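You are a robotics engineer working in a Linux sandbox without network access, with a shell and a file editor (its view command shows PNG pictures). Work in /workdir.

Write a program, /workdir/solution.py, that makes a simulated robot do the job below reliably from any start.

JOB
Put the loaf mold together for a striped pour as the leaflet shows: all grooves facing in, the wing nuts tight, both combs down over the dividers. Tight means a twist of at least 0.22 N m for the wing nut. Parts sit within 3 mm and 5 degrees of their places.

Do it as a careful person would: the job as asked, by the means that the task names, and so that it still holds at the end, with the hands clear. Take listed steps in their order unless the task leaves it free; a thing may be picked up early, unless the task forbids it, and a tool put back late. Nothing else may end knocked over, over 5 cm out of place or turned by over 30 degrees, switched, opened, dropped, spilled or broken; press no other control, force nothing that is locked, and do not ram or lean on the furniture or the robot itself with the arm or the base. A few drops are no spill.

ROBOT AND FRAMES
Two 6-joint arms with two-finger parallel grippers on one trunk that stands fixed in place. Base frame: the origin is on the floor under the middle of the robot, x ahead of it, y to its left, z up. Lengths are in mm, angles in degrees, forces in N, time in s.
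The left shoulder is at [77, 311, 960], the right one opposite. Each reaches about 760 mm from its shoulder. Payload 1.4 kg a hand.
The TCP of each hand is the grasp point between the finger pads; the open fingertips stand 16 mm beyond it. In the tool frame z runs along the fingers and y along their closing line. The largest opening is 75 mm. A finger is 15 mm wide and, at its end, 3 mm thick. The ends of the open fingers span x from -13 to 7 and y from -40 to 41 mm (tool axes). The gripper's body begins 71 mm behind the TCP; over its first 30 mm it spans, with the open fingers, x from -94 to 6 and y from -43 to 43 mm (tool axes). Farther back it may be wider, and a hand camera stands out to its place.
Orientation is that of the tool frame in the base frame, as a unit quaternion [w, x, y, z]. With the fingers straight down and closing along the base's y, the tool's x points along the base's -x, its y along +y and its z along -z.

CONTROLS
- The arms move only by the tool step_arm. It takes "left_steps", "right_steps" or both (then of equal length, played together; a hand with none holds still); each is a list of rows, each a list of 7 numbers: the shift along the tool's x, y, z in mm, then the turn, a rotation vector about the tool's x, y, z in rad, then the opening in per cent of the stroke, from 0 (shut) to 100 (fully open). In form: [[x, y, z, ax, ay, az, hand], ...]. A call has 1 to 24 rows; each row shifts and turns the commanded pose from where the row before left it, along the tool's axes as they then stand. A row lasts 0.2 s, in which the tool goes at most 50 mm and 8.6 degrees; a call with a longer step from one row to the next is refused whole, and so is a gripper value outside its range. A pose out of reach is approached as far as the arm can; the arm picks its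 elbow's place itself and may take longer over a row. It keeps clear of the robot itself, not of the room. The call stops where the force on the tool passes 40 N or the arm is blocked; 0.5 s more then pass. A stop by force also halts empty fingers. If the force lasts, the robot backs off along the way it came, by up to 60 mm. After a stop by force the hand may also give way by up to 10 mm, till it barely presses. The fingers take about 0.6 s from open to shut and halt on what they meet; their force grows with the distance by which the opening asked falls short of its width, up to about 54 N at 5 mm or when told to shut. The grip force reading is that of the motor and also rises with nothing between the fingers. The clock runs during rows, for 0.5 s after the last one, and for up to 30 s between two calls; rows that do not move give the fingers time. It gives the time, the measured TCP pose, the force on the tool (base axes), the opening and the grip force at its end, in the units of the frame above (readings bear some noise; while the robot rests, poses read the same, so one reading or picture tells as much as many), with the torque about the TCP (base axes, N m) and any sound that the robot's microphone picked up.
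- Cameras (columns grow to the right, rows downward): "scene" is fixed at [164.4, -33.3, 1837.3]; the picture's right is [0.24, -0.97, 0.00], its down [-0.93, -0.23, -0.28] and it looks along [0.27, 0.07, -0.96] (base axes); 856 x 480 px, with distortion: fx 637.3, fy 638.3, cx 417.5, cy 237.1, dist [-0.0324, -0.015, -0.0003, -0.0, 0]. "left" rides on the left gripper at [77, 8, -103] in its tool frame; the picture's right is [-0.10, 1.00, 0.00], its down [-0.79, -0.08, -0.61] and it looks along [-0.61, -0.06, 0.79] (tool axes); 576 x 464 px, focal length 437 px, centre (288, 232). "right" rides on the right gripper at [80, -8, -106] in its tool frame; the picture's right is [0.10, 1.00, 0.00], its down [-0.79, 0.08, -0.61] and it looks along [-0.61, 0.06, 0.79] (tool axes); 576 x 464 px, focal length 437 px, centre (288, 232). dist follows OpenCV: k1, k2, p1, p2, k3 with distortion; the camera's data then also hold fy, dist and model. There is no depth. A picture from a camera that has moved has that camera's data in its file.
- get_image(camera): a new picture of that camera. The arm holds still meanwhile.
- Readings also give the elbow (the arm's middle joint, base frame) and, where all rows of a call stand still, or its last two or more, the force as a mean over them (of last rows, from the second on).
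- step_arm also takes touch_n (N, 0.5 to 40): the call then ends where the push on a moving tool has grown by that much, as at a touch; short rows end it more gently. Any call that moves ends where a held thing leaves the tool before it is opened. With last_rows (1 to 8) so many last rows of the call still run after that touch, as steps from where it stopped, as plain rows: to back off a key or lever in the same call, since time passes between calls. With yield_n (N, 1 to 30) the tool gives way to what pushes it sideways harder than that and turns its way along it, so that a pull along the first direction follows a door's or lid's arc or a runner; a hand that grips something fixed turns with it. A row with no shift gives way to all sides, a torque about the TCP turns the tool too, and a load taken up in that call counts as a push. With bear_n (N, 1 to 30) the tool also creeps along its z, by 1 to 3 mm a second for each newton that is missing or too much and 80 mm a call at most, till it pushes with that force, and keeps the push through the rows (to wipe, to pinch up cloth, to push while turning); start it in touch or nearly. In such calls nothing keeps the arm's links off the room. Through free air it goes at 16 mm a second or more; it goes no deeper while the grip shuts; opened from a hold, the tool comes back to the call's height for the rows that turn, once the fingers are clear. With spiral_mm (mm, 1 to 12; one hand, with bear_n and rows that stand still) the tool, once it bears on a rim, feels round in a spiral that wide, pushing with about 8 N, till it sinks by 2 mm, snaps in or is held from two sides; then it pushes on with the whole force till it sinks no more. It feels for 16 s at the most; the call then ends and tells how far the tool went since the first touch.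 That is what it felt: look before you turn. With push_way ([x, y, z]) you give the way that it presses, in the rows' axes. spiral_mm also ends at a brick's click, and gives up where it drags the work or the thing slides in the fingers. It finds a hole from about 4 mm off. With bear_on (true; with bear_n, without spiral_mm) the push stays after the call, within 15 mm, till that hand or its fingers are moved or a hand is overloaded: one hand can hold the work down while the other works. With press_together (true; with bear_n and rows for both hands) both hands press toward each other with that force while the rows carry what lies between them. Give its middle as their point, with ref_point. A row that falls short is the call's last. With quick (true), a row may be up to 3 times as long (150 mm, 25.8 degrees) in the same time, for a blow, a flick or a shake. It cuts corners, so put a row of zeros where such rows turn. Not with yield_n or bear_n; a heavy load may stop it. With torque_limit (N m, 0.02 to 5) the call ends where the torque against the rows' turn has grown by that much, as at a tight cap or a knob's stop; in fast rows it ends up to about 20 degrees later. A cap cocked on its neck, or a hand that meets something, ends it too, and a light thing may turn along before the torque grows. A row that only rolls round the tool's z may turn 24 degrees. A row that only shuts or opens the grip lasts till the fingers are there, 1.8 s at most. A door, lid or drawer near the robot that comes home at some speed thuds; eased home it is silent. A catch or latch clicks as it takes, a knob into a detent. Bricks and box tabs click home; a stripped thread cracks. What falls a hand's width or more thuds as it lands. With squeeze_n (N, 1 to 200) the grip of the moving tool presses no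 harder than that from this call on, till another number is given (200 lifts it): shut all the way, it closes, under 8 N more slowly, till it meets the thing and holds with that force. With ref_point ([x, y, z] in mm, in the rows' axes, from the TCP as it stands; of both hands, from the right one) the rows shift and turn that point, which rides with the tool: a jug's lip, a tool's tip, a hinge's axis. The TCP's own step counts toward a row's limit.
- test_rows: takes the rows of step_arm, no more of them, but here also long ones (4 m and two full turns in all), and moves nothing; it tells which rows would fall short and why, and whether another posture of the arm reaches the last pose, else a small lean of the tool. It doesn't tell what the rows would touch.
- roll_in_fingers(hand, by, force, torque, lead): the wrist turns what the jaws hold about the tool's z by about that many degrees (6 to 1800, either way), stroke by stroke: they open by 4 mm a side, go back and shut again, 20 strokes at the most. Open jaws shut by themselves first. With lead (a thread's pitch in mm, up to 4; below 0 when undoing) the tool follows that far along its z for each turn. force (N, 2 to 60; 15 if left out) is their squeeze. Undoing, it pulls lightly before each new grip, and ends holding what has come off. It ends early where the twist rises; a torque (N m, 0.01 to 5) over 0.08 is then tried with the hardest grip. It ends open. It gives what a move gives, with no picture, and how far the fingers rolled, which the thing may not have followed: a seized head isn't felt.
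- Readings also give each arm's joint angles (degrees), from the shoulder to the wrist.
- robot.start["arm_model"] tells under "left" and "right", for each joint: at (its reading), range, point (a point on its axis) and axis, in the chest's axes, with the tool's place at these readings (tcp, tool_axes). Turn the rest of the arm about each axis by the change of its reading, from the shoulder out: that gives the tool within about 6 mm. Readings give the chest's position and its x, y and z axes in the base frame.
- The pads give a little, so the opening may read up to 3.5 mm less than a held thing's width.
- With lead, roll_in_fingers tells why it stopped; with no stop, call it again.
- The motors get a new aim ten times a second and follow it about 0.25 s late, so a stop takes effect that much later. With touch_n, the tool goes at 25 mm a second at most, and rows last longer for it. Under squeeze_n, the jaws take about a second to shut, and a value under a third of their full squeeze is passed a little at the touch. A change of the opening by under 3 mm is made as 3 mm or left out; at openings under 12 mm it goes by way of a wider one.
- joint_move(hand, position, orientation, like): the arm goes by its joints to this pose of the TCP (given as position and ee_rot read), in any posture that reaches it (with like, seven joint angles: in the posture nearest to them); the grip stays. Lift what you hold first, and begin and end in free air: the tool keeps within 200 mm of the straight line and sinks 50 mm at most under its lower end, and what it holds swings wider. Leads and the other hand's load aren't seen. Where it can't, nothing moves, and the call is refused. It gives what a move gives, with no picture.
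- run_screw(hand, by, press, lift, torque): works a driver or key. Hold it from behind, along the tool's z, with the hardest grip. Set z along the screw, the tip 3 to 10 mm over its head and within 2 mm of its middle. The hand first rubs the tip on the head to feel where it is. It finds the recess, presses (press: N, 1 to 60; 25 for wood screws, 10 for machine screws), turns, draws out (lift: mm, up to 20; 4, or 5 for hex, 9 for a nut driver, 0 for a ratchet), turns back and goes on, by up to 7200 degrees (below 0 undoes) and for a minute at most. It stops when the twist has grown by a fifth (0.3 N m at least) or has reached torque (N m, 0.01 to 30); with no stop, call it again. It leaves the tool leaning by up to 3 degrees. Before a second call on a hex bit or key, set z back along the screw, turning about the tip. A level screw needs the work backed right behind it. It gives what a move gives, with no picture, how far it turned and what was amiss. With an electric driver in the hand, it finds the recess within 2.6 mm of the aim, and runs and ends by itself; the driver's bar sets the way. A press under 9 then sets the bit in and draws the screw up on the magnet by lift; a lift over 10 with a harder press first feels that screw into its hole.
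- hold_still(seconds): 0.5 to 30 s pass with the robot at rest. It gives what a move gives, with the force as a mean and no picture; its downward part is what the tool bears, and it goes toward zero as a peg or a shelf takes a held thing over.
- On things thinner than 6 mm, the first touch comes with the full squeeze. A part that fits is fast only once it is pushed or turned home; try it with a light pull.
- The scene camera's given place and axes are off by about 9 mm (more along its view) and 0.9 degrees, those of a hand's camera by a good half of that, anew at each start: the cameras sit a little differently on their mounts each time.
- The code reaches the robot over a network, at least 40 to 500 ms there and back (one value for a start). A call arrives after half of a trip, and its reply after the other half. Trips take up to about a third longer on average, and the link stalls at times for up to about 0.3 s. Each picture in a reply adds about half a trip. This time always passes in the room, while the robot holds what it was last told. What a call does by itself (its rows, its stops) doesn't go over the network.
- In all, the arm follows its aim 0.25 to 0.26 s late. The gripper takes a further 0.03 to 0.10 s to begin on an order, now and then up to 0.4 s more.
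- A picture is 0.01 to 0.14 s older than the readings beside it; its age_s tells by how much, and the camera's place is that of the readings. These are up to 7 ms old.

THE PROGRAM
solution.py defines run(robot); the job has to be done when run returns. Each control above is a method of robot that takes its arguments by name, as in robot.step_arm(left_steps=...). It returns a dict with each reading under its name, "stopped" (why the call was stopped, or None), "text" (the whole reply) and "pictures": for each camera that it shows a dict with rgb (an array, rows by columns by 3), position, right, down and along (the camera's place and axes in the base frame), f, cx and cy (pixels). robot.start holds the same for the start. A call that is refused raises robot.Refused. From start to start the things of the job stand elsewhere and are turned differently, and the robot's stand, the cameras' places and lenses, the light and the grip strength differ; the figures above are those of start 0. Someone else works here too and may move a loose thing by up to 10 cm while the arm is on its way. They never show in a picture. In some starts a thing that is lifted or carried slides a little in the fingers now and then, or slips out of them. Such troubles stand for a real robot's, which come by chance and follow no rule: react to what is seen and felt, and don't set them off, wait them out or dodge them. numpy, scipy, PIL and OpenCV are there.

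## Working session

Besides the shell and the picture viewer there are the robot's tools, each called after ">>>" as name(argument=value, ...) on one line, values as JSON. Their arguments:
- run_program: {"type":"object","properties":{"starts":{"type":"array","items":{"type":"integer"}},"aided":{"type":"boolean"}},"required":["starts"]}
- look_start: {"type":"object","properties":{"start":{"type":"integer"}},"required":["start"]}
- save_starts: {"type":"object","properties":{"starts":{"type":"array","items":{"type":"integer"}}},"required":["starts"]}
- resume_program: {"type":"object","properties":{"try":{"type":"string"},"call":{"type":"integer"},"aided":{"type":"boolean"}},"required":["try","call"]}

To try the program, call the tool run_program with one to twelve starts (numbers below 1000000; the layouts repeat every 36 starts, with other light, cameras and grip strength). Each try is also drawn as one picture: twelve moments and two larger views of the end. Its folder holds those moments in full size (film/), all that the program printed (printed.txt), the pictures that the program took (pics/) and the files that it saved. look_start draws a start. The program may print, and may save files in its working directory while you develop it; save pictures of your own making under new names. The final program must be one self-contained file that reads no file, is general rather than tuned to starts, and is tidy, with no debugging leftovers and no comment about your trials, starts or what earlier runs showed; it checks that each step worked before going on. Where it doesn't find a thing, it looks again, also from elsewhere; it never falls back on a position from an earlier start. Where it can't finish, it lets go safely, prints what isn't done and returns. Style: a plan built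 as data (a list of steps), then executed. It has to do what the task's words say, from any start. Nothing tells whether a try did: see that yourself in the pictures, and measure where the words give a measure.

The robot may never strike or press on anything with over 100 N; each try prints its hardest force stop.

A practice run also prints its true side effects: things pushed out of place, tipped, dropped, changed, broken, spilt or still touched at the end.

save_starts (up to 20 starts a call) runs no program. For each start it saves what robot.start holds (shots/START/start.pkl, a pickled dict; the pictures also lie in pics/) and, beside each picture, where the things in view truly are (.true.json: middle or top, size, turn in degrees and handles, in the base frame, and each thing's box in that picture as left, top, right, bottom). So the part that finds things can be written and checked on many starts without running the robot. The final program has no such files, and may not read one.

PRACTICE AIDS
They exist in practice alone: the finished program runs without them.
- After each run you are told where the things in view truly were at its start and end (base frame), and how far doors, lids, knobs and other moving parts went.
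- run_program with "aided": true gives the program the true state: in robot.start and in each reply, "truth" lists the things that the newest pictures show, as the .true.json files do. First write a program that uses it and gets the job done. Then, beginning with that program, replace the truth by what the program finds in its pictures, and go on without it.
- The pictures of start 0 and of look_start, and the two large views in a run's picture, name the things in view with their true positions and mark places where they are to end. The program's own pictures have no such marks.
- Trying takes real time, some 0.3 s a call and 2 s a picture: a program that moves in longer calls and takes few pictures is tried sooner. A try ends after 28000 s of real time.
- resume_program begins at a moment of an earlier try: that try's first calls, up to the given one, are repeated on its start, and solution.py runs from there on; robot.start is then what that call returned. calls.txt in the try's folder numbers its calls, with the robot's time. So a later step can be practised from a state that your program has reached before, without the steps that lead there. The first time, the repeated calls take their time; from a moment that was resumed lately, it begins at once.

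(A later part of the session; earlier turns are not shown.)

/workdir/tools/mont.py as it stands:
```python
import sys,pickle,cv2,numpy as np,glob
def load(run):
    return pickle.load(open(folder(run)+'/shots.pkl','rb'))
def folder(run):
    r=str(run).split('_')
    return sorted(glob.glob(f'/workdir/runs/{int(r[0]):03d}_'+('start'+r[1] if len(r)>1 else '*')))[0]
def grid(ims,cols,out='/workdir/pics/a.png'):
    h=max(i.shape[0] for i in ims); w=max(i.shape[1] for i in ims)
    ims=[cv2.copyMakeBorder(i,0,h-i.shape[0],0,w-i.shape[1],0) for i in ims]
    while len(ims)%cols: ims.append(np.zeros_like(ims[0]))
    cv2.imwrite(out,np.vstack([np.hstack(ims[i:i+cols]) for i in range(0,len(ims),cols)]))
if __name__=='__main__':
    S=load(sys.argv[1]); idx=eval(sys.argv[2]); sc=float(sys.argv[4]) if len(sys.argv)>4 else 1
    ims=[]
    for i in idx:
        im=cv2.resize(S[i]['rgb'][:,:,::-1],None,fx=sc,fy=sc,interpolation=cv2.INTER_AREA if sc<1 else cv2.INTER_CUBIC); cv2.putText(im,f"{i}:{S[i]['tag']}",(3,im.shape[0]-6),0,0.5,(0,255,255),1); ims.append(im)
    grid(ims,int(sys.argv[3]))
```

>>> run_program(starts=[289,292,295,299,303,305,307,309,313,315,318,321])

```text
start 289: the program ran to its end; ended at 2706 s after 1351 calls; force stops 0; side effects: none; picture: runs/044_start289/film.png
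truly, at the start (base frame, mm): mold base middle [458.0, -57.0, 789.0], turned -85.0 degrees; long wall middle [451.0, 415.0, 780.0], turned 51.0 degrees; grooved end plate middle [496.0, 195.0, 783.0], turned -90.0 degrees; long wall middle [431.0, 268.0, 783.0], turned 0.0 degrees; grooved end plate middle [366.0, 195.0, 783.0], turned -90.0 degrees; divider middle [465.0, -269.0, 790.0], turned 0.0 degrees; divider middle [465.0, -309.0, 790.0], turned 0.0 degrees; divider middle [465.0, -349.0, 790.0], turned 0.0 degrees; spacer comb middle [480.0, -406.0, 767.0], turned -90.0 degrees; spacer comb middle [480.0, -451.0, 767.0], turned -90.0 degrees; wing nut middle [421.0, -237.0, 747.0], turned -103.0 degrees; wing nut middle [362.0, -494.0, 747.0], turned 170.0 degrees; wing nut middle [324.0, -156.0, 747.0], turned 45.0 degrees; wing nut middle [265.0, -442.0, 747.0], turned 136.0 degrees; mold wall board middle [431.0, 240.0, 750.0], turned -90.0 degrees; mold divider board middle [440.0, -366.0, 754.0], turned -90.0 degrees
truly, at the end (base frame, mm): mold base middle [387.0, -62.0, 789.0], turned -72.0 degrees; long wall middle [328.0, -80.0, 796.0], turned 108.0 degrees; grooved end plate middle [353.0, 40.0, 796.0], turned 107.0 degrees; long wall middle [445.0, -43.0, 796.0], turned -72.0 degrees; grooved end plate middle [420.0, -163.0, 796.0], turned -72.0 degrees; divider middle [363.0, -69.0, 803.0], turned 108.0 degrees; divider middle [411.0, -54.0, 803.0], turned 108.0 degrees; divider middle [387.0, -62.0, 803.0], turned 108.0 degrees; spacer comb middle [398.0, -93.0, 842.0], turned -72.0 degrees; spacer comb middle [377.0, -30.0, 842.0], turned -72.0 degrees; wing nut middle [421.0, 31.0, 840.0], turned -19.0 degrees; wing nut middle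 [305.0, -6.0, 840.0], turned -14.0 degrees; wing nut middle [352.0, -155.0, 840.0], turned 173.0 degrees; wing nut middle [469.0, -118.0, 840.0], turned 157.0 degrees; mold divider board middle [440.0, -366.0, 754.0], turned -90.0 degrees; mold wall board middle [431.0, 240.0, 750.0], turned -90.0 degrees
The mold is together.

start 292: the program ran to its end; ended at 2477 s after 1338 calls; force stops 0; side effects: none; picture: runs/044_start292/film.png
truly, at the start (base frame, mm): mold base middle [502.0, 29.0, 789.0], turned 17.0 degrees; long wall middle [503.0, 548.0, 751.0], turned -168.0 degrees; grooved end plate middle [591.0, 324.0, 783.0], turned -87.0 degrees; long wall middle [523.0, 394.0, 783.0], turned 3.0 degrees; grooved end plate middle [461.0, 318.0, 783.0], turned -87.0 degrees; divider middle [560.0, -164.0, 790.0], turned 0.0 degrees; divider middle [560.0, -204.0, 790.0], turned 0.0 degrees; divider middle [560.0, -244.0, 790.0], turned 0.0 degrees; spacer comb middle [574.0, -300.0, 767.0], turned -90.0 degrees; spacer comb middle [574.0, -345.0, 767.0], turned -90.0 degrees; wing nut middle [621.0, -388.0, 750.0], turned -93.0 degrees; wing nut middle [457.0, -294.0, 755.0], turned 142.0 degrees; wing nut middle [378.0, -184.0, 747.0], turned -155.0 degrees; wing nut middle [471.0, -392.0, 747.0], turned 150.0 degrees; mold wall board middle [524.0, 366.0, 750.0], turned -87.0 degrees; mold divider board middle [535.0, -260.0, 754.0], turned -90.0 degrees
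truly, at the end (base frame, mm): mold base middle [387.0, 20.0, 789.0], turned 80.0 degrees; long wall middle [328.0, 31.0, 796.0], turned 80.0 degrees; grooved end plate middle [406.0, 126.0, 796.0], turned 79.0 degrees; long wall middle [447.0, 9.0, 796.0], turned -100.0 degrees; grooved end plate middle [369.0, -85.0, 796.0], turned -101.0 degrees; divider middle [364.0, 26.0, 803.0], turned 80.0 degrees; divider middle [412.0, 16.0, 803.0], turned 80.0 degrees; divider middle [388.0, 21.0, 803.0], turned 80.0 degrees; spacer comb middle [383.0, -13.0, 842.0], turned -100.0 degrees; spacer comb middle [394.0, 53.0, 842.0], turned -100.0 degrees; wing nut middle [461.0, 87.0, 840.0], turned 118.0 degrees; wing nut middle [434.0, -67.0, 840.0], turned 152.0 degrees; wing nut middle [314.0, -46.0, 840.0], turned 131.0 degrees; wing nut middle [341.0, 108.0, 840.0], turned -55.0 degrees; mold wall board middle [524.0, 366.0, 750.0], turned -87.0 degrees; mold divider board middle [535.0, -260.0, 754.0], turned -90.0 degrees
The mold is together.

start 295: the program ran to its end; ended at 2630 s after 1302 calls; force stops 0; side effects: none; picture: runs/044_start295/film.png
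truly, at the start (base frame, mm): mold base middle [436.0, 16.0, 789.0], turned -93.0 degrees; long wall middle [472.0, 475.0, 780.0], turned 26.0 degrees; grooved end plate middle [498.0, 275.0, 783.0], turned -82.0 degrees; long wall middle [437.0, 330.0, 783.0], turned -173.0 degrees; grooved end plate middle [369.0, 257.0, 783.0], turned -82.0 degrees; divider middle [456.0, -213.0, 790.0], turned 0.0 degrees; divider middle [456.0, -253.0, 790.0], turned 0.0 degrees; divider middle [456.0, -293.0, 790.0], turned 0.0 degrees; spacer comb middle [471.0, -350.0, 767.0], turned -90.0 degrees; spacer comb middle [471.0, -395.0, 767.0], turned -90.0 degrees; wing nut middle [282.0, -390.0, 749.0], turned -27.0 degrees; wing nut middle [265.0, -168.0, 747.0], turned -96.0 degrees; wing nut middle [354.0, -454.0, 747.0], turned -93.0 degrees; wing nut middle [407.0, -179.0, 747.0], turned 40.0 degrees; mold wall board middle [428.0, 310.0, 750.0], turned -82.0 degrees; mold divider board middle [431.0, -310.0, 754.0], turned -90.0 degrees
truly, at the end (base frame, mm): mold base middle [358.0, -9.0, 789.0], turned -93.0 degrees; long wall middle [418.0, -13.0, 796.0], turned -93.0 degrees; grooved end plate middle [352.0, -116.0, 796.0], turned -93.0 degrees; long wall middle [297.0, -6.0, 796.0], turned 87.0 degrees; grooved end plate middle [363.0, 97.0, 796.0], turned 86.0 degrees; divider middle [333.0, -8.0, 803.0], turned 87.0 degrees; divider middle [382.0, -11.0, 803.0], turned 87.0 degrees; divider middle [358.0, -10.0, 803.0], turned 87.0 degrees; spacer comb middle [356.0, -43.0, 842.0], turned -93.0 degrees; spacer comb middle [359.0, 24.0, 842.0], turned -93.0 degrees; wing nut middle [423.0, 65.0, 840.0], turned 124.0 degrees; wing nut middle [414.0,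 -91.0, 840.0], turned -37.0 degrees; wing nut middle [292.0, -84.0, 840.0], turned -26.0 degrees; wing nut middle [301.0, 72.0, 840.0], turned 142.0 degrees; mold divider board middle [431.0, -310.0, 754.0], turned -90.0 degrees; mold wall board middle [428.0, 310.0, 750.0], turned -82.0 degrees
The mold is together.

start 299: the program ran to its end; ended at 2633 s after 1727 calls; force stops 0; side effects: none; picture: runs/044_start299/film.png
truly, at the start (base frame, mm): mold base middle [560.0, 113.0, 789.0], turned -90.0 degrees; long wall middle [515.0, 584.0, 780.0], turned 29.0 degrees; grooved end plate middle [592.0, 398.0, 783.0], turned -82.0 degrees; long wall middle [480.0, 443.0, 783.0], turned -6.0 degrees; grooved end plate middle [463.0, 379.0, 783.0], turned -82.0 degrees; divider middle [556.0, -113.0, 790.0], turned 0.0 degrees; divider middle [556.0, -153.0, 790.0], turned 0.0 degrees; divider middle [556.0, -193.0, 790.0], turned 0.0 degrees; spacer comb middle [571.0, -250.0, 767.0], turned -90.0 degrees; spacer comb middle [571.0, -295.0, 767.0], turned -90.0 degrees; wing nut middle [357.0, -344.0, 747.0], turned 51.0 degrees; wing nut middle [410.0, 67.0, 747.0], turned -104.0 degrees; wing nut middle [556.0, -363.0, 747.0], turned 77.0 degrees; mold wall board middle [521.0, 433.0, 750.0], turned -82.0 degrees; mold divider board middle [531.0, -210.0, 754.0], turned -90.0 degrees
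truly, at the end (base frame, mm): mold base middle [398.0, 137.0, 789.0], turned -93.0 degrees; long wall middle [337.0, 141.0, 796.0], turned 87.0 degrees; grooved end plate middle [404.0, 244.0, 796.0], turned 87.0 degrees; long wall middle [459.0, 134.0, 796.0], turned -92.0 degrees; grooved end plate middle [394.0, 30.0, 796.0], turned -93.0 degrees; divider middle [374.0, 140.0, 803.0], turned 88.0 degrees; divider middle [424.0, 138.0, 803.0], turned 88.0 degrees; divider middle [399.0, 138.0, 803.0], turned 88.0 degrees; spacer comb middle [402.0, 170.0, 842.0], turned -93.0 degrees; spacer comb middle [398.0, 105.0, 842.0], turned -93.0 degrees; wing nut middle [341.0, 218.0, 840.0], turned -65.0 degrees; wing nut middle [463.0, 212.0, 840.0], turned -22.0 degrees; wing nut middle [455.0, 56.0, 840.0], turned -51.0 degrees; wing nut middle [333.0, 62.0, 840.0], turned -176.0 degrees; mold wall board middle [521.0, 433.0, 750.0], turned -82.0 degrees; mold divider board middle [531.0, -210.0, 754.0], turned -90.0 degrees
The mold is together.

start 303: the program crashed; ended at 1122 s after 679 calls; force stops 0; side effects: mo nut on the floor; picture: runs/044_start303/film.png
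truly, at the start (base frame, mm): mold base middle [565.0, 15.0, 789.0], turned -88.0 degrees; long wall middle [587.0, 467.0, 781.0], turned -146.0 degrees; grooved end plate middle [600.0, 275.0, 783.0], turned -86.0 degrees; long wall middle [530.0, 343.0, 783.0], turned 4.0 degrees; grooved end plate middle [471.0, 265.0, 783.0], turned -86.0 degrees; divider middle [556.0, -213.0, 790.0], turned 0.0 degrees; divider middle [556.0, -253.0, 790.0], turned 0.0 degrees; divider middle [556.0, -293.0, 790.0], turned 0.0 degrees; spacer comb middle [571.0, -350.0, 767.0], turned -90.0 degrees; spacer comb middle [571.0, -395.0, 767.0], turned -90.0 degrees; wing nut middle [560.0, -457.0, 747.0], turned -161.0 degrees; wing nut middle [373.0, -399.0, 747.0], turned 35.0 degrees; wing nut middle [432.0, -123.0, 747.0], turned 128.0 degrees; wing nut middle [636.0, -437.0, 748.0], turned 97.0 degrees; mold wall board middle [532.0, 315.0, 750.0], turned -86.0 degrees; mold divider board middle [531.0, -310.0, 754.0], turned -90.0 degrees
truly, at the end (base frame, mm): mold base middle [413.0, -10.0, 789.0], turned -91.0 degrees; long wall middle [352.0, -9.0, 796.0], turned 90.0 degrees; grooved end plate middle [413.0, 97.0, 796.0], turned 89.0 degrees; long wall middle [474.0, -11.0, 796.0], turned -91.0 degrees; grooved end plate middle [412.0, -118.0, 796.0], turned -91.0 degrees; divider middle [556.0, -213.0, 790.0], turned 0.0 degrees; divider middle [556.0, -253.0, 790.0], turned 0.0 degrees; divider middle [556.0, -293.0, 790.0], turned 0.0 degrees; spacer comb middle [571.0, -350.0, 767.0], turned -90.0 degrees; spacer comb middle [571.0, -395.0, 767.0], turned -90.0 degrees; wing nut middle [473.0, -89.0, 840.0], turned -21.0 degrees; mold wall board middle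 [532.0, 315.0, 750.0], turned -86.0 degrees
Traceback (most recent call last):
  File "solution.py", line 3066, in run
    trouble = job.attempt(action, *arguments)
  File "solution.py", line 3039, in attempt
    self.recover(trouble)
    ~~~~~~~~~~~~^^^^^^^^^
  File "solution.py", line 3006, in recover
    self.search(around=around)
    ~~~~~~~~~~~^^^^^^^^^^^^^^^
  File "solution.py", line 2818, in search
    self.examine_part(kind, point + CUBE * np.array([0.35, 0.35, 0]) * SHAPES[kind].bounds[1, 0] * 2 + 12 * Z)
    ~~~~~~~~~~~~~~~~~^^^^^^^^^^^^^^^^^^^^^^^^^^^^^^^^^^^^^^^^^^^^^^^^^^^^^^^^^^^^^^^^^^^^^^^^^^^^^^^^^^^^^^^^^
  File "solution.py", line 2801, in examine_part
    self.examine(spots, distance={'nut': (190, 330), 'plate': (240, 380), 'comb': (240, 380)}.get(kind, (300, 460)))
    ~~~~~~~~~~~~^^^^^^^^^^^^^^^^^^^^^^^^^^^^^^^^^^^^^^^^^^^^^^^^^^^^^^^^^^^^^^^^^^^^^^^^^^^^^^^^^^^^^^^^^^^^^^^^^^^^
  File "solution.py", line 2797, in examine
    self.scan(arm)
    ~~~~~~~~~^^^^^
  File "solution.py", line 2755, in scan
    while kind in self.missing() and self.detect(view, hidden, kind):
                                     ~~~~~~~~~~~^^^^^^^^^^^^^^^^^^^^
  File "solution.py", line 2706, in detect
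    shape, solids, guesses = SHAPES[kind], self.solids(), self.guesses(view, self.evidence(view, hidden, kind), kind)
                                                                             ~~~~~~~~~~~~~^^^^^^^^^^^^^^^^^^^^
  File "solution.py", line 2646, in evidence
    return np.float32(evidence + (self.specks(view) * (1 - hidden) if kind == 'nut' and self.surveyed else 0))
                                  ~~~~~~~~~~~^^^^^^
  File "solution.py", line 2650, in specks
    grey, size = view.smooth.mean(-1) + 8, int(14 * view.f[0] / np.linalg.norm(view.T[:3, 3] - self.base.middle)) | 1
                                                                                               ^^^^^^^^^
  File "solution.py", line 1161, in base
    return self.all('base')[0]
           ~~~~~~~~~~~~~~~~^^^
IndexError: list index out of range

start 305: the program ran to its end; ended at 1920 s after 1166 calls; force stops 0; side effects: none; picture: runs/044_start305/film.png
truly, at the start (base frame, mm): mold base middle [413.0, -24.0, 789.0], turned -96.0 degrees; long wall middle [482.0, 480.0, 775.0], turned 152.0 degrees; grooved end plate middle [444.0, 220.0, 783.0], turned -94.0 degrees; long wall middle [384.0, 297.0, 783.0], turned -4.0 degrees; grooved end plate middle [314.0, 228.0, 783.0], turned -94.0 degrees; divider middle [401.0, -213.0, 790.0], turned 1.0 degrees; divider middle [401.0, -253.0, 790.0], turned 1.0 degrees; divider middle [402.0, -293.0, 790.0], turned 1.0 degrees; spacer comb middle [417.0, -349.0, 767.0], turned -89.0 degrees; spacer comb middle [418.0, -394.0, 767.0], turned -89.0 degrees; wing nut middle [190.0, -269.0, 747.0], turned -93.0 degrees; wing nut middle [233.0, 24.0, 747.0], turned -138.0 degrees; wing nut middle [196.0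, -114.0, 747.0], turned 142.0 degrees; wing nut middle [309.0, -427.0, 755.0], turned -89.0 degrees; mold divider board middle [377.0, -310.0, 754.0], turned -89.0 degrees; mold wall board middle [382.0, 269.0, 750.0], turned -94.0 degrees
truly, at the end (base frame, mm): mold base middle [365.0, -22.0, 789.0], turned -90.0 degrees; long wall middle [304.0, -22.0, 796.0], turned 91.0 degrees; grooved end plate middle [366.0, -129.0, 796.0], turned -90.0 degrees; long wall middle [426.0, -21.0, 796.0], turned -89.0 degrees; grooved end plate middle [364.0, 85.0, 796.0], turned 90.0 degrees; divider middle [340.0, -22.0, 803.0], turned 91.0 degrees; divider middle [390.0, -21.0, 803.0], turned 91.0 degrees; divider middle [365.0, -23.0, 803.0], turned 91.0 degrees; spacer comb middle [366.0, -55.0, 842.0], turned -90.0 degrees; spacer comb middle [364.0, 11.0, 842.0], turned -90.0 degrees; wing nut middle [425.0, 57.0, 840.0], turned 137.0 degrees; wing nut middle [303.0, 56.0, 840.0], turned -34.0 degrees; wing nut middle [304.0, -100.0, 840.0], turned 142.0 degrees; wing nut middle [426.0, -99.0, 840.0], turned 158.0 degrees; mold divider board middle [377.0, -310.0, 754.0], turned -89.0 degrees; mold wall board middle [382.0, 269.0, 750.0], turned -94.0 degrees
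The mold is together.

start 307: the program ran to its end; ended at 2719 s after 1519 calls; force stops 0; side effects: none; picture: runs/044_start307/film.png
truly, at the start (base frame, mm): mold base middle [530.0, 30.0, 789.0], turned -91.0 degrees; long wall middle [426.0, 449.0, 783.0], turned -161.0 degrees; grooved end plate middle [546.0, 295.0, 783.0], turned -90.0 degrees; long wall middle [481.0, 368.0, 783.0], turned 0.0 degrees; grooved end plate middle [416.0, 295.0, 783.0], turned -90.0 degrees; divider middle [506.0, -163.0, 790.0], turned 0.0 degrees; divider middle [506.0, -203.0, 790.0], turned 0.0 degrees; divider middle [506.0, -243.0, 790.0], turned 0.0 degrees; spacer comb middle [521.0, -300.0, 767.0], turned -90.0 degrees; spacer comb middle [521.0, -345.0, 767.0], turned -90.0 degrees; wing nut middle [312.0, -101.0, 747.0], turned 26.0 degrees; wing nut middle [366.0, -372.0, 755.0], turned 0.0 degrees; wing nut middle [302.0, -248.0, 747.0], turned 79.0 degrees; wing nut middle [493.0, -398.0, 747.0], turned 139.0 degrees; mold divider board middle [481.0, -260.0, 754.0], turned -90.0 degrees; mold wall board middle [481.0, 340.0, 750.0], turned -90.0 degrees
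truly, at the end (base frame, mm): mold base middle [358.0, 19.0, 789.0], turned -94.0 degrees; long wall middle [297.0, 24.0, 796.0], turned 86.0 degrees; grooved end plate middle [365.0, 127.0, 796.0], turned 86.0 degrees; long wall middle [418.0, 16.0, 796.0], turned -94.0 degrees; grooved end plate middle [351.0, -87.0, 796.0], turned -94.0 degrees; divider middle [358.0, 20.0, 803.0], turned 86.0 degrees; divider middle [334.0, 22.0, 803.0], turned 86.0 degrees; divider middle [383.0, 18.0, 803.0], turned 86.0 degrees; spacer comb middle [356.0, -13.0, 842.0], turned 86.0 degrees; spacer comb middle [362.0, 53.0, 842.0], turned 86.0 degrees; wing nut middle [424.0, 93.0, 840.0], turned -143.0 degrees; wing nut middle [302.0, 101.0, 840.0], turned 37.0 degrees; wing nut middle [291.0, -54.0, 840.0], turned -175.0 degrees; wing nut middle [413.0, -63.0, 840.0], turned 133.0 degrees; mold wall board middle [481.0, 340.0, 750.0], turned -90.0 degrees; mold divider board middle [481.0, -265.0, 754.0], turned -90.0 degrees
The mold is together.

start 309: the program ran to its end; ended at 2203 s after 1336 calls; force stops 0; side effects: none; picture: runs/044_start309/film.png
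truly, at the start (base frame, mm): mold base middle [528.0, 80.0, 789.0], turned 30.0 degrees; long wall middle [570.0, 537.0, 781.0], turned 23.0 degrees; grooved end plate middle [591.0, 341.0, 783.0], turned -94.0 degrees; long wall middle [532.0, 418.0, 783.0], turned -4.0 degrees; grooved end plate middle [461.0, 350.0, 783.0], turned -94.0 degrees; divider middle [563.0, -110.0, 790.0], turned 1.0 degrees; divider middle [564.0, -150.0, 790.0], turned 1.0 degrees; divider middle [565.0, -190.0, 790.0], turned 1.0 degrees; spacer comb middle [581.0, -247.0, 767.0], turned -89.0 degrees; spacer comb middle [582.0, -292.0, 767.0], turned -89.0 degrees; wing nut middle [357.0, -110.0, 747.0], turned -152.0 degrees; wing nut middle [388.0, -178.0, 747.0], turned -58.0 degrees; wing nut middle [495.0, -374.0, 747.0], turned -159.0 degrees; wing nut middle [366.0, -340.0, 747.0], turned 172.0 degrees; mold divider board middle [540.0, -208.0, 754.0], turned -89.0 degrees
truly, at the end (base frame, mm): mold base middle [396.0, 117.0, 789.0], turned 86.0 degrees; long wall middle [335.0, 123.0, 796.0], turned 86.0 degrees; grooved end plate middle [404.0, 224.0, 796.0], turned 85.0 degrees; long wall middle [457.0, 112.0, 796.0], turned -94.0 degrees; grooved end plate middle [389.0, 11.0, 796.0], turned -95.0 degrees; divider middle [372.0, 121.0, 803.0], turned 86.0 degrees; divider middle [422.0, 116.0, 803.0], turned 86.0 degrees; divider middle [397.0, 119.0, 803.0], turned 86.0 degrees; spacer comb middle [400.0, 150.0, 842.0], turned -94.0 degrees; spacer comb middle [395.0, 84.0, 842.0], turned -95.0 degrees; wing nut middle [340.0, 200.0, 840.0], turned -74.0 degrees; wing nut middle [329.0, 44.0, 840.0], turned -170.0 degrees; wing nut middle [462.0, 191.0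, 840.0], turned 82.0 degrees; wing nut middle [451.0, 35.0, 840.0], turned -54.0 degrees; mold wall board middle [530.0, 391.0, 750.0], turned -94.0 degrees; mold divider board middle [540.0, -207.0, 754.0], turned -89.0 degrees
The mold is together.

start 313: the program ran to its end; ended at 2367 s after 1258 calls; force stops 0; side effects: none; picture: runs/044_start313/film.png
truly, at the start (base frame, mm): mold base middle [366.0, -38.0, 789.0], turned 6.0 degrees; long wall middle [324.0, 413.0, 775.0], turned 177.0 degrees; grooved end plate middle [447.0, 220.0, 783.0], turned -92.0 degrees; long wall middle [384.0, 295.0, 783.0], turned -2.0 degrees; grooved end plate middle [317.0, 224.0, 783.0], turned -92.0 degrees; divider middle [406.0, -213.0, 790.0], turned 0.0 degrees; divider middle [406.0, -253.0, 790.0], turned 0.0 degrees; divider middle [406.0, -293.0, 790.0], turned 0.0 degrees; spacer comb middle [421.0, -350.0, 767.0], turned -90.0 degrees; spacer comb middle [421.0, -395.0, 767.0], turned -90.0 degrees; wing nut middle [226.0, -382.0, 747.0], turned -70.0 degrees; wing nut middle [390.0, -454.0, 747.0], turned -50.0 degrees; wing nut middle [218.0, -467.0, 747.0], turned 62.0 degrees; wing nut middle [318.0, -478.0, 747.0], turned -127.0 degrees; mold divider board middle [381.0, -310.0, 754.0], turned -90.0 degrees; mold wall board middle [383.0, 267.0, 750.0], turned -92.0 degrees
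truly, at the end (base frame, mm): mold base middle [354.0, -23.0, 789.0], turned 83.0 degrees; long wall middle [293.0, -16.0, 796.0], turned 83.0 degrees; grooved end plate middle [341.0, -129.0, 796.0], turned -97.0 degrees; long wall middle [414.0, -30.0, 796.0], turned -97.0 degrees; grooved end plate middle [367.0, 83.0, 796.0], turned 83.0 degrees; divider middle [329.0, -20.0, 803.0], turned 83.0 degrees; divider middle [379.0, -25.0, 803.0], turned 83.0 degrees; divider middle [354.0, -23.0, 803.0], turned 83.0 degrees; spacer comb middle [350.0, -56.0, 842.0], turned -97.0 degrees; spacer comb middle [358.0, 10.0, 842.0], turned -97.0 degrees; wing nut middle [284.0, -93.0, 840.0], turned 124.0 degrees; wing nut middle [424.0, 47.0, 840.0], turned 172.0 degrees; wing nut middle [303.0, 62.0, 840.0], turned -38.0 degrees; wing nut middle [405.0, -108.0, 840.0], turned -39.0 degrees; mold divider board middle [381.0, -310.0, 754.0], turned -90.0 degrees; mold wall board middle [383.0, 267.0, 750.0], turned -92.0 degrees
The mold is together.

start 315: the program ran to its end; ended at 1993 s after 1234 calls; force stops 0; side effects: none; picture: runs/044_start315/film.png
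truly, at the start (base frame, mm): mold base middle [464.0, 43.0, 789.0], turned 94.0 degrees; long wall middle [454.0, 530.0, 780.0], turned -57.0 degrees; grooved end plate middle [493.0, 310.0, 783.0], turned -86.0 degrees; long wall middle [423.0, 378.0, 783.0], turned 4.0 degrees; grooved end plate middle [363.0, 301.0, 783.0], turned -86.0 degrees; divider middle [456.0, -163.0, 790.0], turned 0.0 degrees; divider middle [456.0, -203.0, 790.0], turned 0.0 degrees; divider middle [456.0, -243.0, 790.0], turned 0.0 degrees; spacer comb middle [471.0, -300.0, 767.0], turned -90.0 degrees; spacer comb middle [471.0, -345.0, 767.0], turned -90.0 degrees; wing nut middle [257.0, 67.0, 747.0], turned 55.0 degrees; wing nut middle [338.0, -108.0, 747.0], turned 70.0 degrees; wing nut middle [265.0, -321.0, 747.0], turned 115.0 degrees; wing nut middle [263.0, -411.0, 747.0], turned -115.0 degrees; mold divider board middle [431.0, -260.0, 754.0], turned -90.0 degrees; mold wall board middle [425.0, 351.0, 750.0], turned -86.0 degrees
truly, at the end (base frame, mm): mold base middle [360.0, 32.0, 789.0], turned 84.0 degrees; long wall middle [300.0, 37.0, 796.0], turned 84.0 degrees; grooved end plate middle [371.0, 138.0, 796.0], turned 85.0 degrees; long wall middle [420.0, 26.0, 796.0], turned -96.0 degrees; grooved end plate middle [349.0, -75.0, 796.0], turned -95.0 degrees; divider middle [335.0, 34.0, 803.0], turned 84.0 degrees; divider middle [385.0, 30.0, 803.0], turned 84.0 degrees; divider middle [360.0, 32.0, 803.0], turned 84.0 degrees; spacer comb middle [356.0, -1.0, 842.0], turned -95.0 degrees; spacer comb middle [364.0, 64.0, 842.0], turned -95.0 degrees; wing nut middle [413.0, -52.0, 840.0], turned 138.0 degrees; wing nut middle [307.0, 115.0, 840.0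], turned -175.0 degrees; wing nut middle [292.0, -40.0, 840.0], turned 139.0 degrees; wing nut middle [428.0, 103.0, 840.0], turned 126.0 degrees; mold wall board middle [425.0, 351.0, 750.0], turned -86.0 degrees; mold divider board middle [431.0, -260.0, 754.0], turned -90.0 degrees
The mold is together.

start 318: the program ran to its end; ended at 2573 s after 1357 calls; force stops 0; side effects: none; picture: runs/044_start318/film.png
truly, at the start (base frame, mm): mold base middle [360.0, 43.0, 789.0], turned -15.0 degrees; long wall middle [401.0, 529.0, 781.0], turned -129.0 degrees; grooved end plate middle [444.0, 318.0, 783.0], turned -89.0 degrees; long wall middle [378.0, 390.0, 783.0], turned 1.0 degrees; grooved end plate middle [314.0, 317.0, 783.0], turned -89.0 degrees; divider middle [406.0, -163.0, 790.0], turned 0.0 degrees; divider middle [406.0, -203.0, 790.0], turned 0.0 degrees; divider middle [406.0, -243.0, 790.0], turned 0.0 degrees; spacer comb middle [421.0, -300.0, 767.0], turned -90.0 degrees; spacer comb middle [421.0, -345.0, 767.0], turned -90.0 degrees; wing nut middle [241.0, -212.0, 755.0], turned -139.0 degrees; wing nut middle [284.0, -411.0, 747.0], turned -132.0 degrees; wing nut middle [354.0, -433.0, 747.0], turned 94.0 degrees; mold wall board middle [378.0, 362.0, 750.0], turned -89.0 degrees; mold divider board middle [381.0, -260.0, 754.0], turned -90.0 degrees
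truly, at the end (base frame, mm): mold base middle [339.0, 41.0, 789.0], turned -86.0 degrees; long wall middle [278.0, 36.0, 796.0], turned 94.0 degrees; grooved end plate middle [345.0, -66.0, 796.0], turned -85.0 degrees; long wall middle [400.0, 45.0, 796.0], turned -86.0 degrees; grooved end plate middle [332.0, 148.0, 796.0], turned 95.0 degrees; divider middle [363.0, 43.0, 803.0], turned 93.0 degrees; divider middle [314.0, 40.0, 803.0], turned 93.0 degrees; divider middle [339.0, 40.0, 803.0], turned 93.0 degrees; spacer comb middle [341.0, 8.0, 842.0], turned -85.0 degrees; spacer comb middle [337.0, 74.0, 842.0], turned -86.0 degrees; wing nut middle [283.0, -41.0, 840.0], turned 134.0 degrees; wing nut middle [272.0, 114.0, 840.0], turned -162.0 degrees; wing nut middle [405.0, -33.0, 840.0], turned 151.0 degrees; wing nut middle [394.0, 122.0, 840.0], turned -45.0 degrees; mold wall board middle [378.0, 362.0, 750.0], turned -89.0 degrees; mold divider board middle [381.0, -260.0, 754.0], turned -90.0 degrees
The mold is together.

start 321: the program ran to its end; ended at 2160 s after 1283 calls; force stops 0; side effects: none; picture: runs/044_start321/film.png
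truly, at the start (base frame, mm): mold base middle [508.0, 33.0, 789.0], turned 78.0 degrees; long wall middle [582.0, 518.0, 751.0], turned 172.0 degrees; grooved end plate middle [598.0, 301.0, 783.0], turned -91.0 degrees; long wall middle [534.0, 375.0, 783.0], turned -1.0 degrees; grooved end plate middle [468.0, 303.0, 783.0], turned -91.0 degrees; divider middle [549.0, -172.0, 790.0], turned -1.0 degrees; divider middle [548.0, -212.0, 790.0], turned -1.0 degrees; divider middle [547.0, -252.0, 790.0], turned -1.0 degrees; spacer comb middle [561.0, -309.0, 767.0], turned -91.0 degrees; spacer comb middle [560.0, -354.0, 767.0], turned -91.0 degrees; wing nut middle [657.0, -116.0, 747.0], turned -122.0 degrees; wing nut middle [372.0, -380.0, 748.0], turned 2.0 degrees; wing nut middle [465.0, -427.0, 747.0], turned 39.0 degrees; wing nut middle [539.0, -431.0, 747.0], turned -29.0 degrees; mold wall board middle [534.0, 347.0, 750.0], turned -91.0 degrees; mold divider board middle [522.0, -268.0, 754.0], turned -91.0 degrees
truly, at the end (base frame, mm): mold base middle [397.0, 11.0, 789.0], turned 92.0 degrees; long wall middle [336.0, 9.0, 796.0], turned 92.0 degrees; grooved end plate middle [394.0, 117.0, 796.0], turned 92.0 degrees; long wall middle [457.0, 12.0, 796.0], turned -88.0 degrees; grooved end plate middle [400.0, -97.0, 796.0], turned -88.0 degrees; divider middle [372.0, 11.0, 803.0], turned 92.0 degrees; divider middle [422.0, 11.0, 803.0], turned 92.0 degrees; divider middle [397.0, 11.0, 803.0], turned 92.0 degrees; spacer comb middle [398.0, -22.0, 842.0], turned -88.0 degrees; spacer comb middle [396.0, 43.0, 842.0], turned -88.0 degrees; wing nut middle [338.0, -69.0, 840.0], turned -28.0 degrees; wing nut middle [456.0, 90.0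, 840.0], turned -48.0 degrees; wing nut middle [460.0, -66.0, 840.0], turned 164.0 degrees; wing nut middle [334.0, 87.0, 840.0], turned 137.0 degrees; mold wall board middle [534.0, 347.0, 750.0], turned -91.0 degrees; mold divider board middle [523.0, -269.0, 754.0], turned -91.0 degrees
The mold is together.
```

```bash
cd /workdir && ls runs/044_start303 && cat runs/044_start303/printed.txt | tail -20 && wc -l runs/044_start303/calls.txt && ls runs/044_start303/pics | wc -l && sed -n 2985,3072p solution.py
```

```text
calls.txt
film
film.png
pics
printed.txt
solution.py
    ~~~~~~~~~~~~^^^^^^^^^^^^^^^^^^^^^^^^^^^^^^^^^^^^^^^^^^^^^^^^^^^^^^^^^^^^^^^^^^^^^^^^^^^^^^^^^^^^^^^^^^^^^^^^^^^^
  File "solution.py", line 2797, in examine
    self.scan(arm)
    ~~~~~~~~~^^^^^
  File "solution.py", line 2755, in scan
    while kind in self.missing() and self.detect(view, hidden, kind):
                                     ~~~~~~~~~~~^^^^^^^^^^^^^^^^^^^^
  File "solution.py", line 2706, in detect
    shape, solids, guesses = SHAPES[kind], self.solids(), self.guesses(view, self.evidence(view, hidden, kind), kind)
                                                                             ~~~~~~~~~~~~~^^^^^^^^^^^^^^^^^^^^
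  File "solution.py", line 2646, in evidence
    return np.float32(evidence + (self.specks(view) * (1 - hidden) if kind == 'nut' and self.surveyed else 0))
                                  ~~~~~~~~~~~^^^^^^
  File "solution.py", line 2650, in specks
    grey, size = view.smooth.mean(-1) + 8, int(14 * view.f[0] / np.linalg.norm(view.T[:3, 3] - self.base.middle)) | 1
                                                                                               ^^^^^^^^^
  File "solution.py", line 1161, in base
    return self.all('base')[0]
           ~~~~~~~~~~~~~~~~^^^
IndexError: list index out of range
679 runs/044_start303/calls.txt
468
                break
            self.rise(arm, 30, 8.0)

    def recover(self, trouble):
        """Back off, and find again whatever is not where it was believed to be."""
        lost = [thing for thing in self.things if thing.misses >= 3 and (not thing.parent or thing.kind == 'nut' and not thing.held)]
        if isinstance(trouble, Lost) and trouble.thing in self.things and trouble.thing not in lost:
            lost.append(trouble.thing)
        if trouble is None and not lost:
            return
        for arm in self.arms.values():
            self.back_off(arm)
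            if arm.held:
                self.check_grip(arm)
        around, known = lost[0].middle if lost else None, list(self.things)
        for thing in lost:
            if thing.kind == 'base':
                self.relocate_base()
            else:
                self.forget(thing)
        if self.surveyed:
            self.search(around=around)
            self.mark_clips()
        for new, old in product(self.things, lost):
            if new not in known and new.kind == old.kind:
                new.failures = max(1, old.failures)

    def relocate_base(self):
        """Find the base, with all that is on it, within a hand's width of where it was."""
        base, start = self.base, self.base.T
        guesses = [shifted(start, (x, y, 0)) for x in range(-90, 91, 45) for y in range(-90, 91, 45)]
        for _ in range(5):
            arm = self.move_to_see(apply(start, base.shape.corners * [1.3, 1.6, 0]), distance=(380, 480), rise=(55, 88))
            view, fits = self.picture(arm), []
            for T in guesses:
                self.belief.put(base, T, None, first_doubt('base', T, 2.5))
                solids = self.solids(base)
                trace = Trace(view, base.shape, T, solids)
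                if trace.seen > 30:
                    fits.append((T, self.belief.measure(view, base, solids, trace)[0]))
            fits = [fit for fit in fits if fit[1].support > 0.8 and fit[1].seen > 50]
            T, found = max(fits, key=lambda fit: fit[1].seen * (fit[1].support - 0.6), default=(start, None))
            self.belief.put(base, T, None, first_doubt('base', T, 15 if found else 0.3))
            if found:
                solids = self.solids(base)
                self.belief.measure(view, base, solids, Trace(view, base.shape, found.T, solids))[1]()
                return
        raise Lost(base)

    def attempt(self, action, *arguments):
        """Carry out one step of the plan. Gives None, or the trouble that could not be overcome."""
        trouble = None
        for _ in range(ATTEMPTS):
            try:
                self.recover(trouble)
                return action(self, *arguments)
            except (Trouble, self.robot.Refused) as error:
                trouble = error
        return trouble

    def give_up(self):
        for arm in self.arms.values():
            if arm.held and self.attempt(lambda job: arm.held and job.set_aside(arm)):
                self.fingers(arm, STROKE)
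        self.attempt(Job.withdraw)


PLAN = [('find the parts', Job.survey),
        ('stand up the wing nuts', Job.stand_nuts, False),
        ('draw the base within reach', Job.place_base),
        ('stand up the remaining wing nuts', Job.stand_nuts, True),
        *[(f'fit {seat.name}', Job.fit, seat) for seat in WALL_SEATS + PLATE_SEATS],
        *[step for seat in NUT_SEATS for step in ((f'start {seat.name}', Job.fit, seat), (f'tighten {seat.name}', Job.fasten, seat))],
        *[(f'fit {seat.name}', Job.fit, seat) for seat in DIVIDER_SEATS + COMB_SEATS],
        ('check the mold', Job.check),
        ('take the hands away', Job.withdraw)]


def run(robot):
    job = Job(robot)
    for index, (_, action, *arguments) in enumerate(PLAN):
        trouble = job.attempt(action, *arguments)
        if trouble:
            job.give_up()
            print(f'Stopped because {trouble}. Not done: ' + ', '.join(step[0] for step in PLAN[index:]))
            return
    print('The mold is together.')
```

View /workdir/runs/044_start303/film.png

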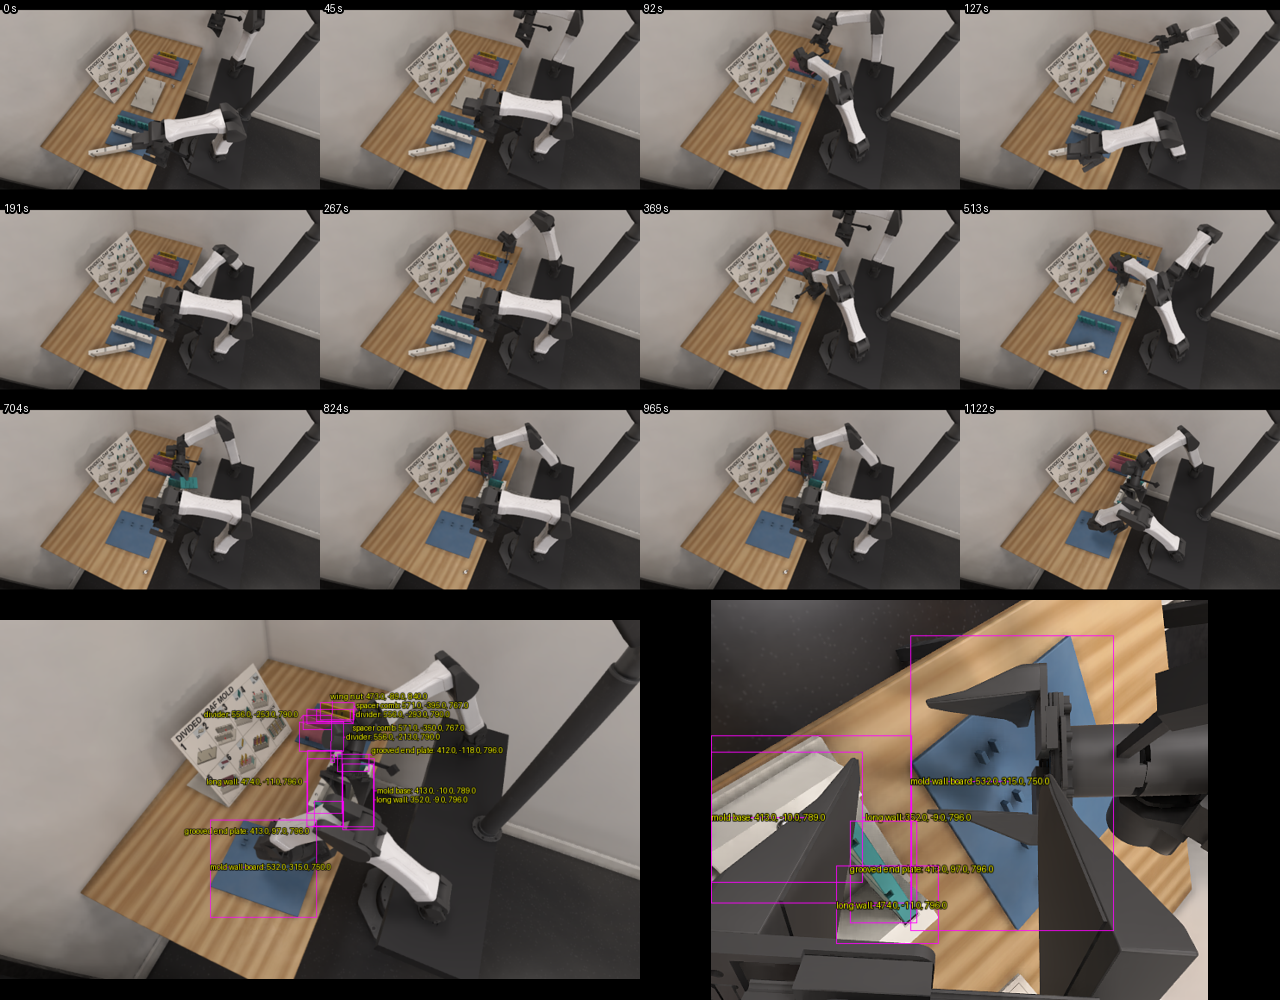

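```bash
cd /workdir && cut -c1-170 runs/044_start303/calls.txt | sed -n '1,3p;590,679p'; ls runs/044_start303/film; cat tools/pv.py
```

```text
1 0.1 s get_image
2 0.7 s get_image
3 2.6 s step_arm
590 955.9 s step_arm
591 956.7 s step_arm
592 956.8 s get_image
593 959.4 s step_arm
594 964.8 s step_arm
595 965.7 s step_arm
596 966.5 s step_arm
597 967.9 s step_arm
598 973.4 s step_arm
599 974.2 s step_arm
600 974.3 s get_image
601 977.0 s step_arm
602 982.4 s step_arm
603 983.5 s step_arm
604 984.3 s step_arm
605 985.9 s step_arm
606 991.3 s step_arm
607 992.3 s step_arm
608 992.4 s get_image
609 994.9 s step_arm
610 1000.3 s step_arm
611 1005.5 s step_arm
612 1006.3 s step_arm
613 1007.9 s step_arm
614 1013.5 s step_arm
615 1014.2 s step_arm
616 1014.3 s get_image
617 1016.9 s step_arm
618 1022.5 s step_arm
619 1027.5 s step_arm
620 1028.3 s step_arm
621 1030.3 s step_arm
622 1035.7 s step_arm
623 1036.5 s step_arm
624 1036.6 s get_image
625 1039.3 s step_arm
626 1040.8 s step_arm
627 1041.6 s step_arm
628 1043.2 s step_arm
629 1046.6 s step_arm
630 1046.7 s get_image
631 1047.6 s step_arm
632 1047.7 s get_image
633 1050.0 s step_arm
634 1051.4 s step_arm
635 1052.8 s step_arm
636 1054.2 s step_arm
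637 1055.8 s step_arm
638 1057.2 s step_arm
639 1058.6 s step_arm
640 1060.0 s step_arm
641 1061.4 s step_arm
642 1062.8 s step_arm
643 1064.2 s step_arm
644 1065.6 s step_arm
645 1066.4 s step_arm
646 1068.0 s step_arm
647 1069.2 s step_arm
648 1069.3 s get_image
649 1073.3 s step_arm
650 1075.5 s step_arm
651 1075.6 s get_image
652 1078.2 s step_arm
653 1078.3 s get_image
654 1079.7 s step_arm
655 1079.8 s get_image
656 1080.7 s step_arm
657 1080.8 s get_image
658 1082.0 s step_arm
659 1085.0 s step_arm
660 1086.8 s step_arm
661 1088.6 s step_arm
662 1088.7 s get_image
663 1089.8 s step_arm
664 1092.4 s step_arm
665 1093.2 s step_arm
666 1094.6 s step_arm
667 1095.4 s step_arm
668 1099.3 s step_arm
669 1099.4 s get_image
670 1106.5 s step_arm
671 1106.6 s get_image
672 1109.8 s step_arm
673 1109.9 s get_image
674 1113.8 s step_arm
675 1113.9 s get_image
676 1117.6 s step_arm
677 1117.7 s get_image
678 1121.4 s step_arm
679 1121.5 s get_image
00_0s.png
01_45s.png
02_92s.png
03_127s.png
04_191s.png
05_267s.png
06_369s.png
07_513s.png
08_704s.png
09_824s.png
10_965s.png
11_1122s.png
# pv.py RUN FROM TO COUNT [COLS] [SCALE]: montage of raw pictures of a run
import sys,glob,cv2,os,numpy as np
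sys.path.insert(0,'/workdir/tools')
from mont import folder,grid
a=sys.argv; n=lambda f:int(os.path.basename(f).split('_')[0])
fs=sorted((f for f in glob.glob(folder(a[1])+'/pics/*.png') if int(a[2])<=n(f)<=int(a[3])),key=n)
fs=[fs[i] for i in sorted(set(np.linspace(0,len(fs)-1,int(a[4])).astype(int)))]; sc=float(a[6]) if len(a)>6 else .35; ims=[]
for f in fs:
    im=cv2.resize(cv2.imread(f),(int(576*sc),int(464*sc)),interpolation=cv2.INTER_AREA); cv2.putText(im,os.path.basename(f)[:-4][:6],(2,14),0,.5,(0,255,255),2); ims.append(im)
grid(ims,int(a[5]) if len(a)>5 else 7)
```

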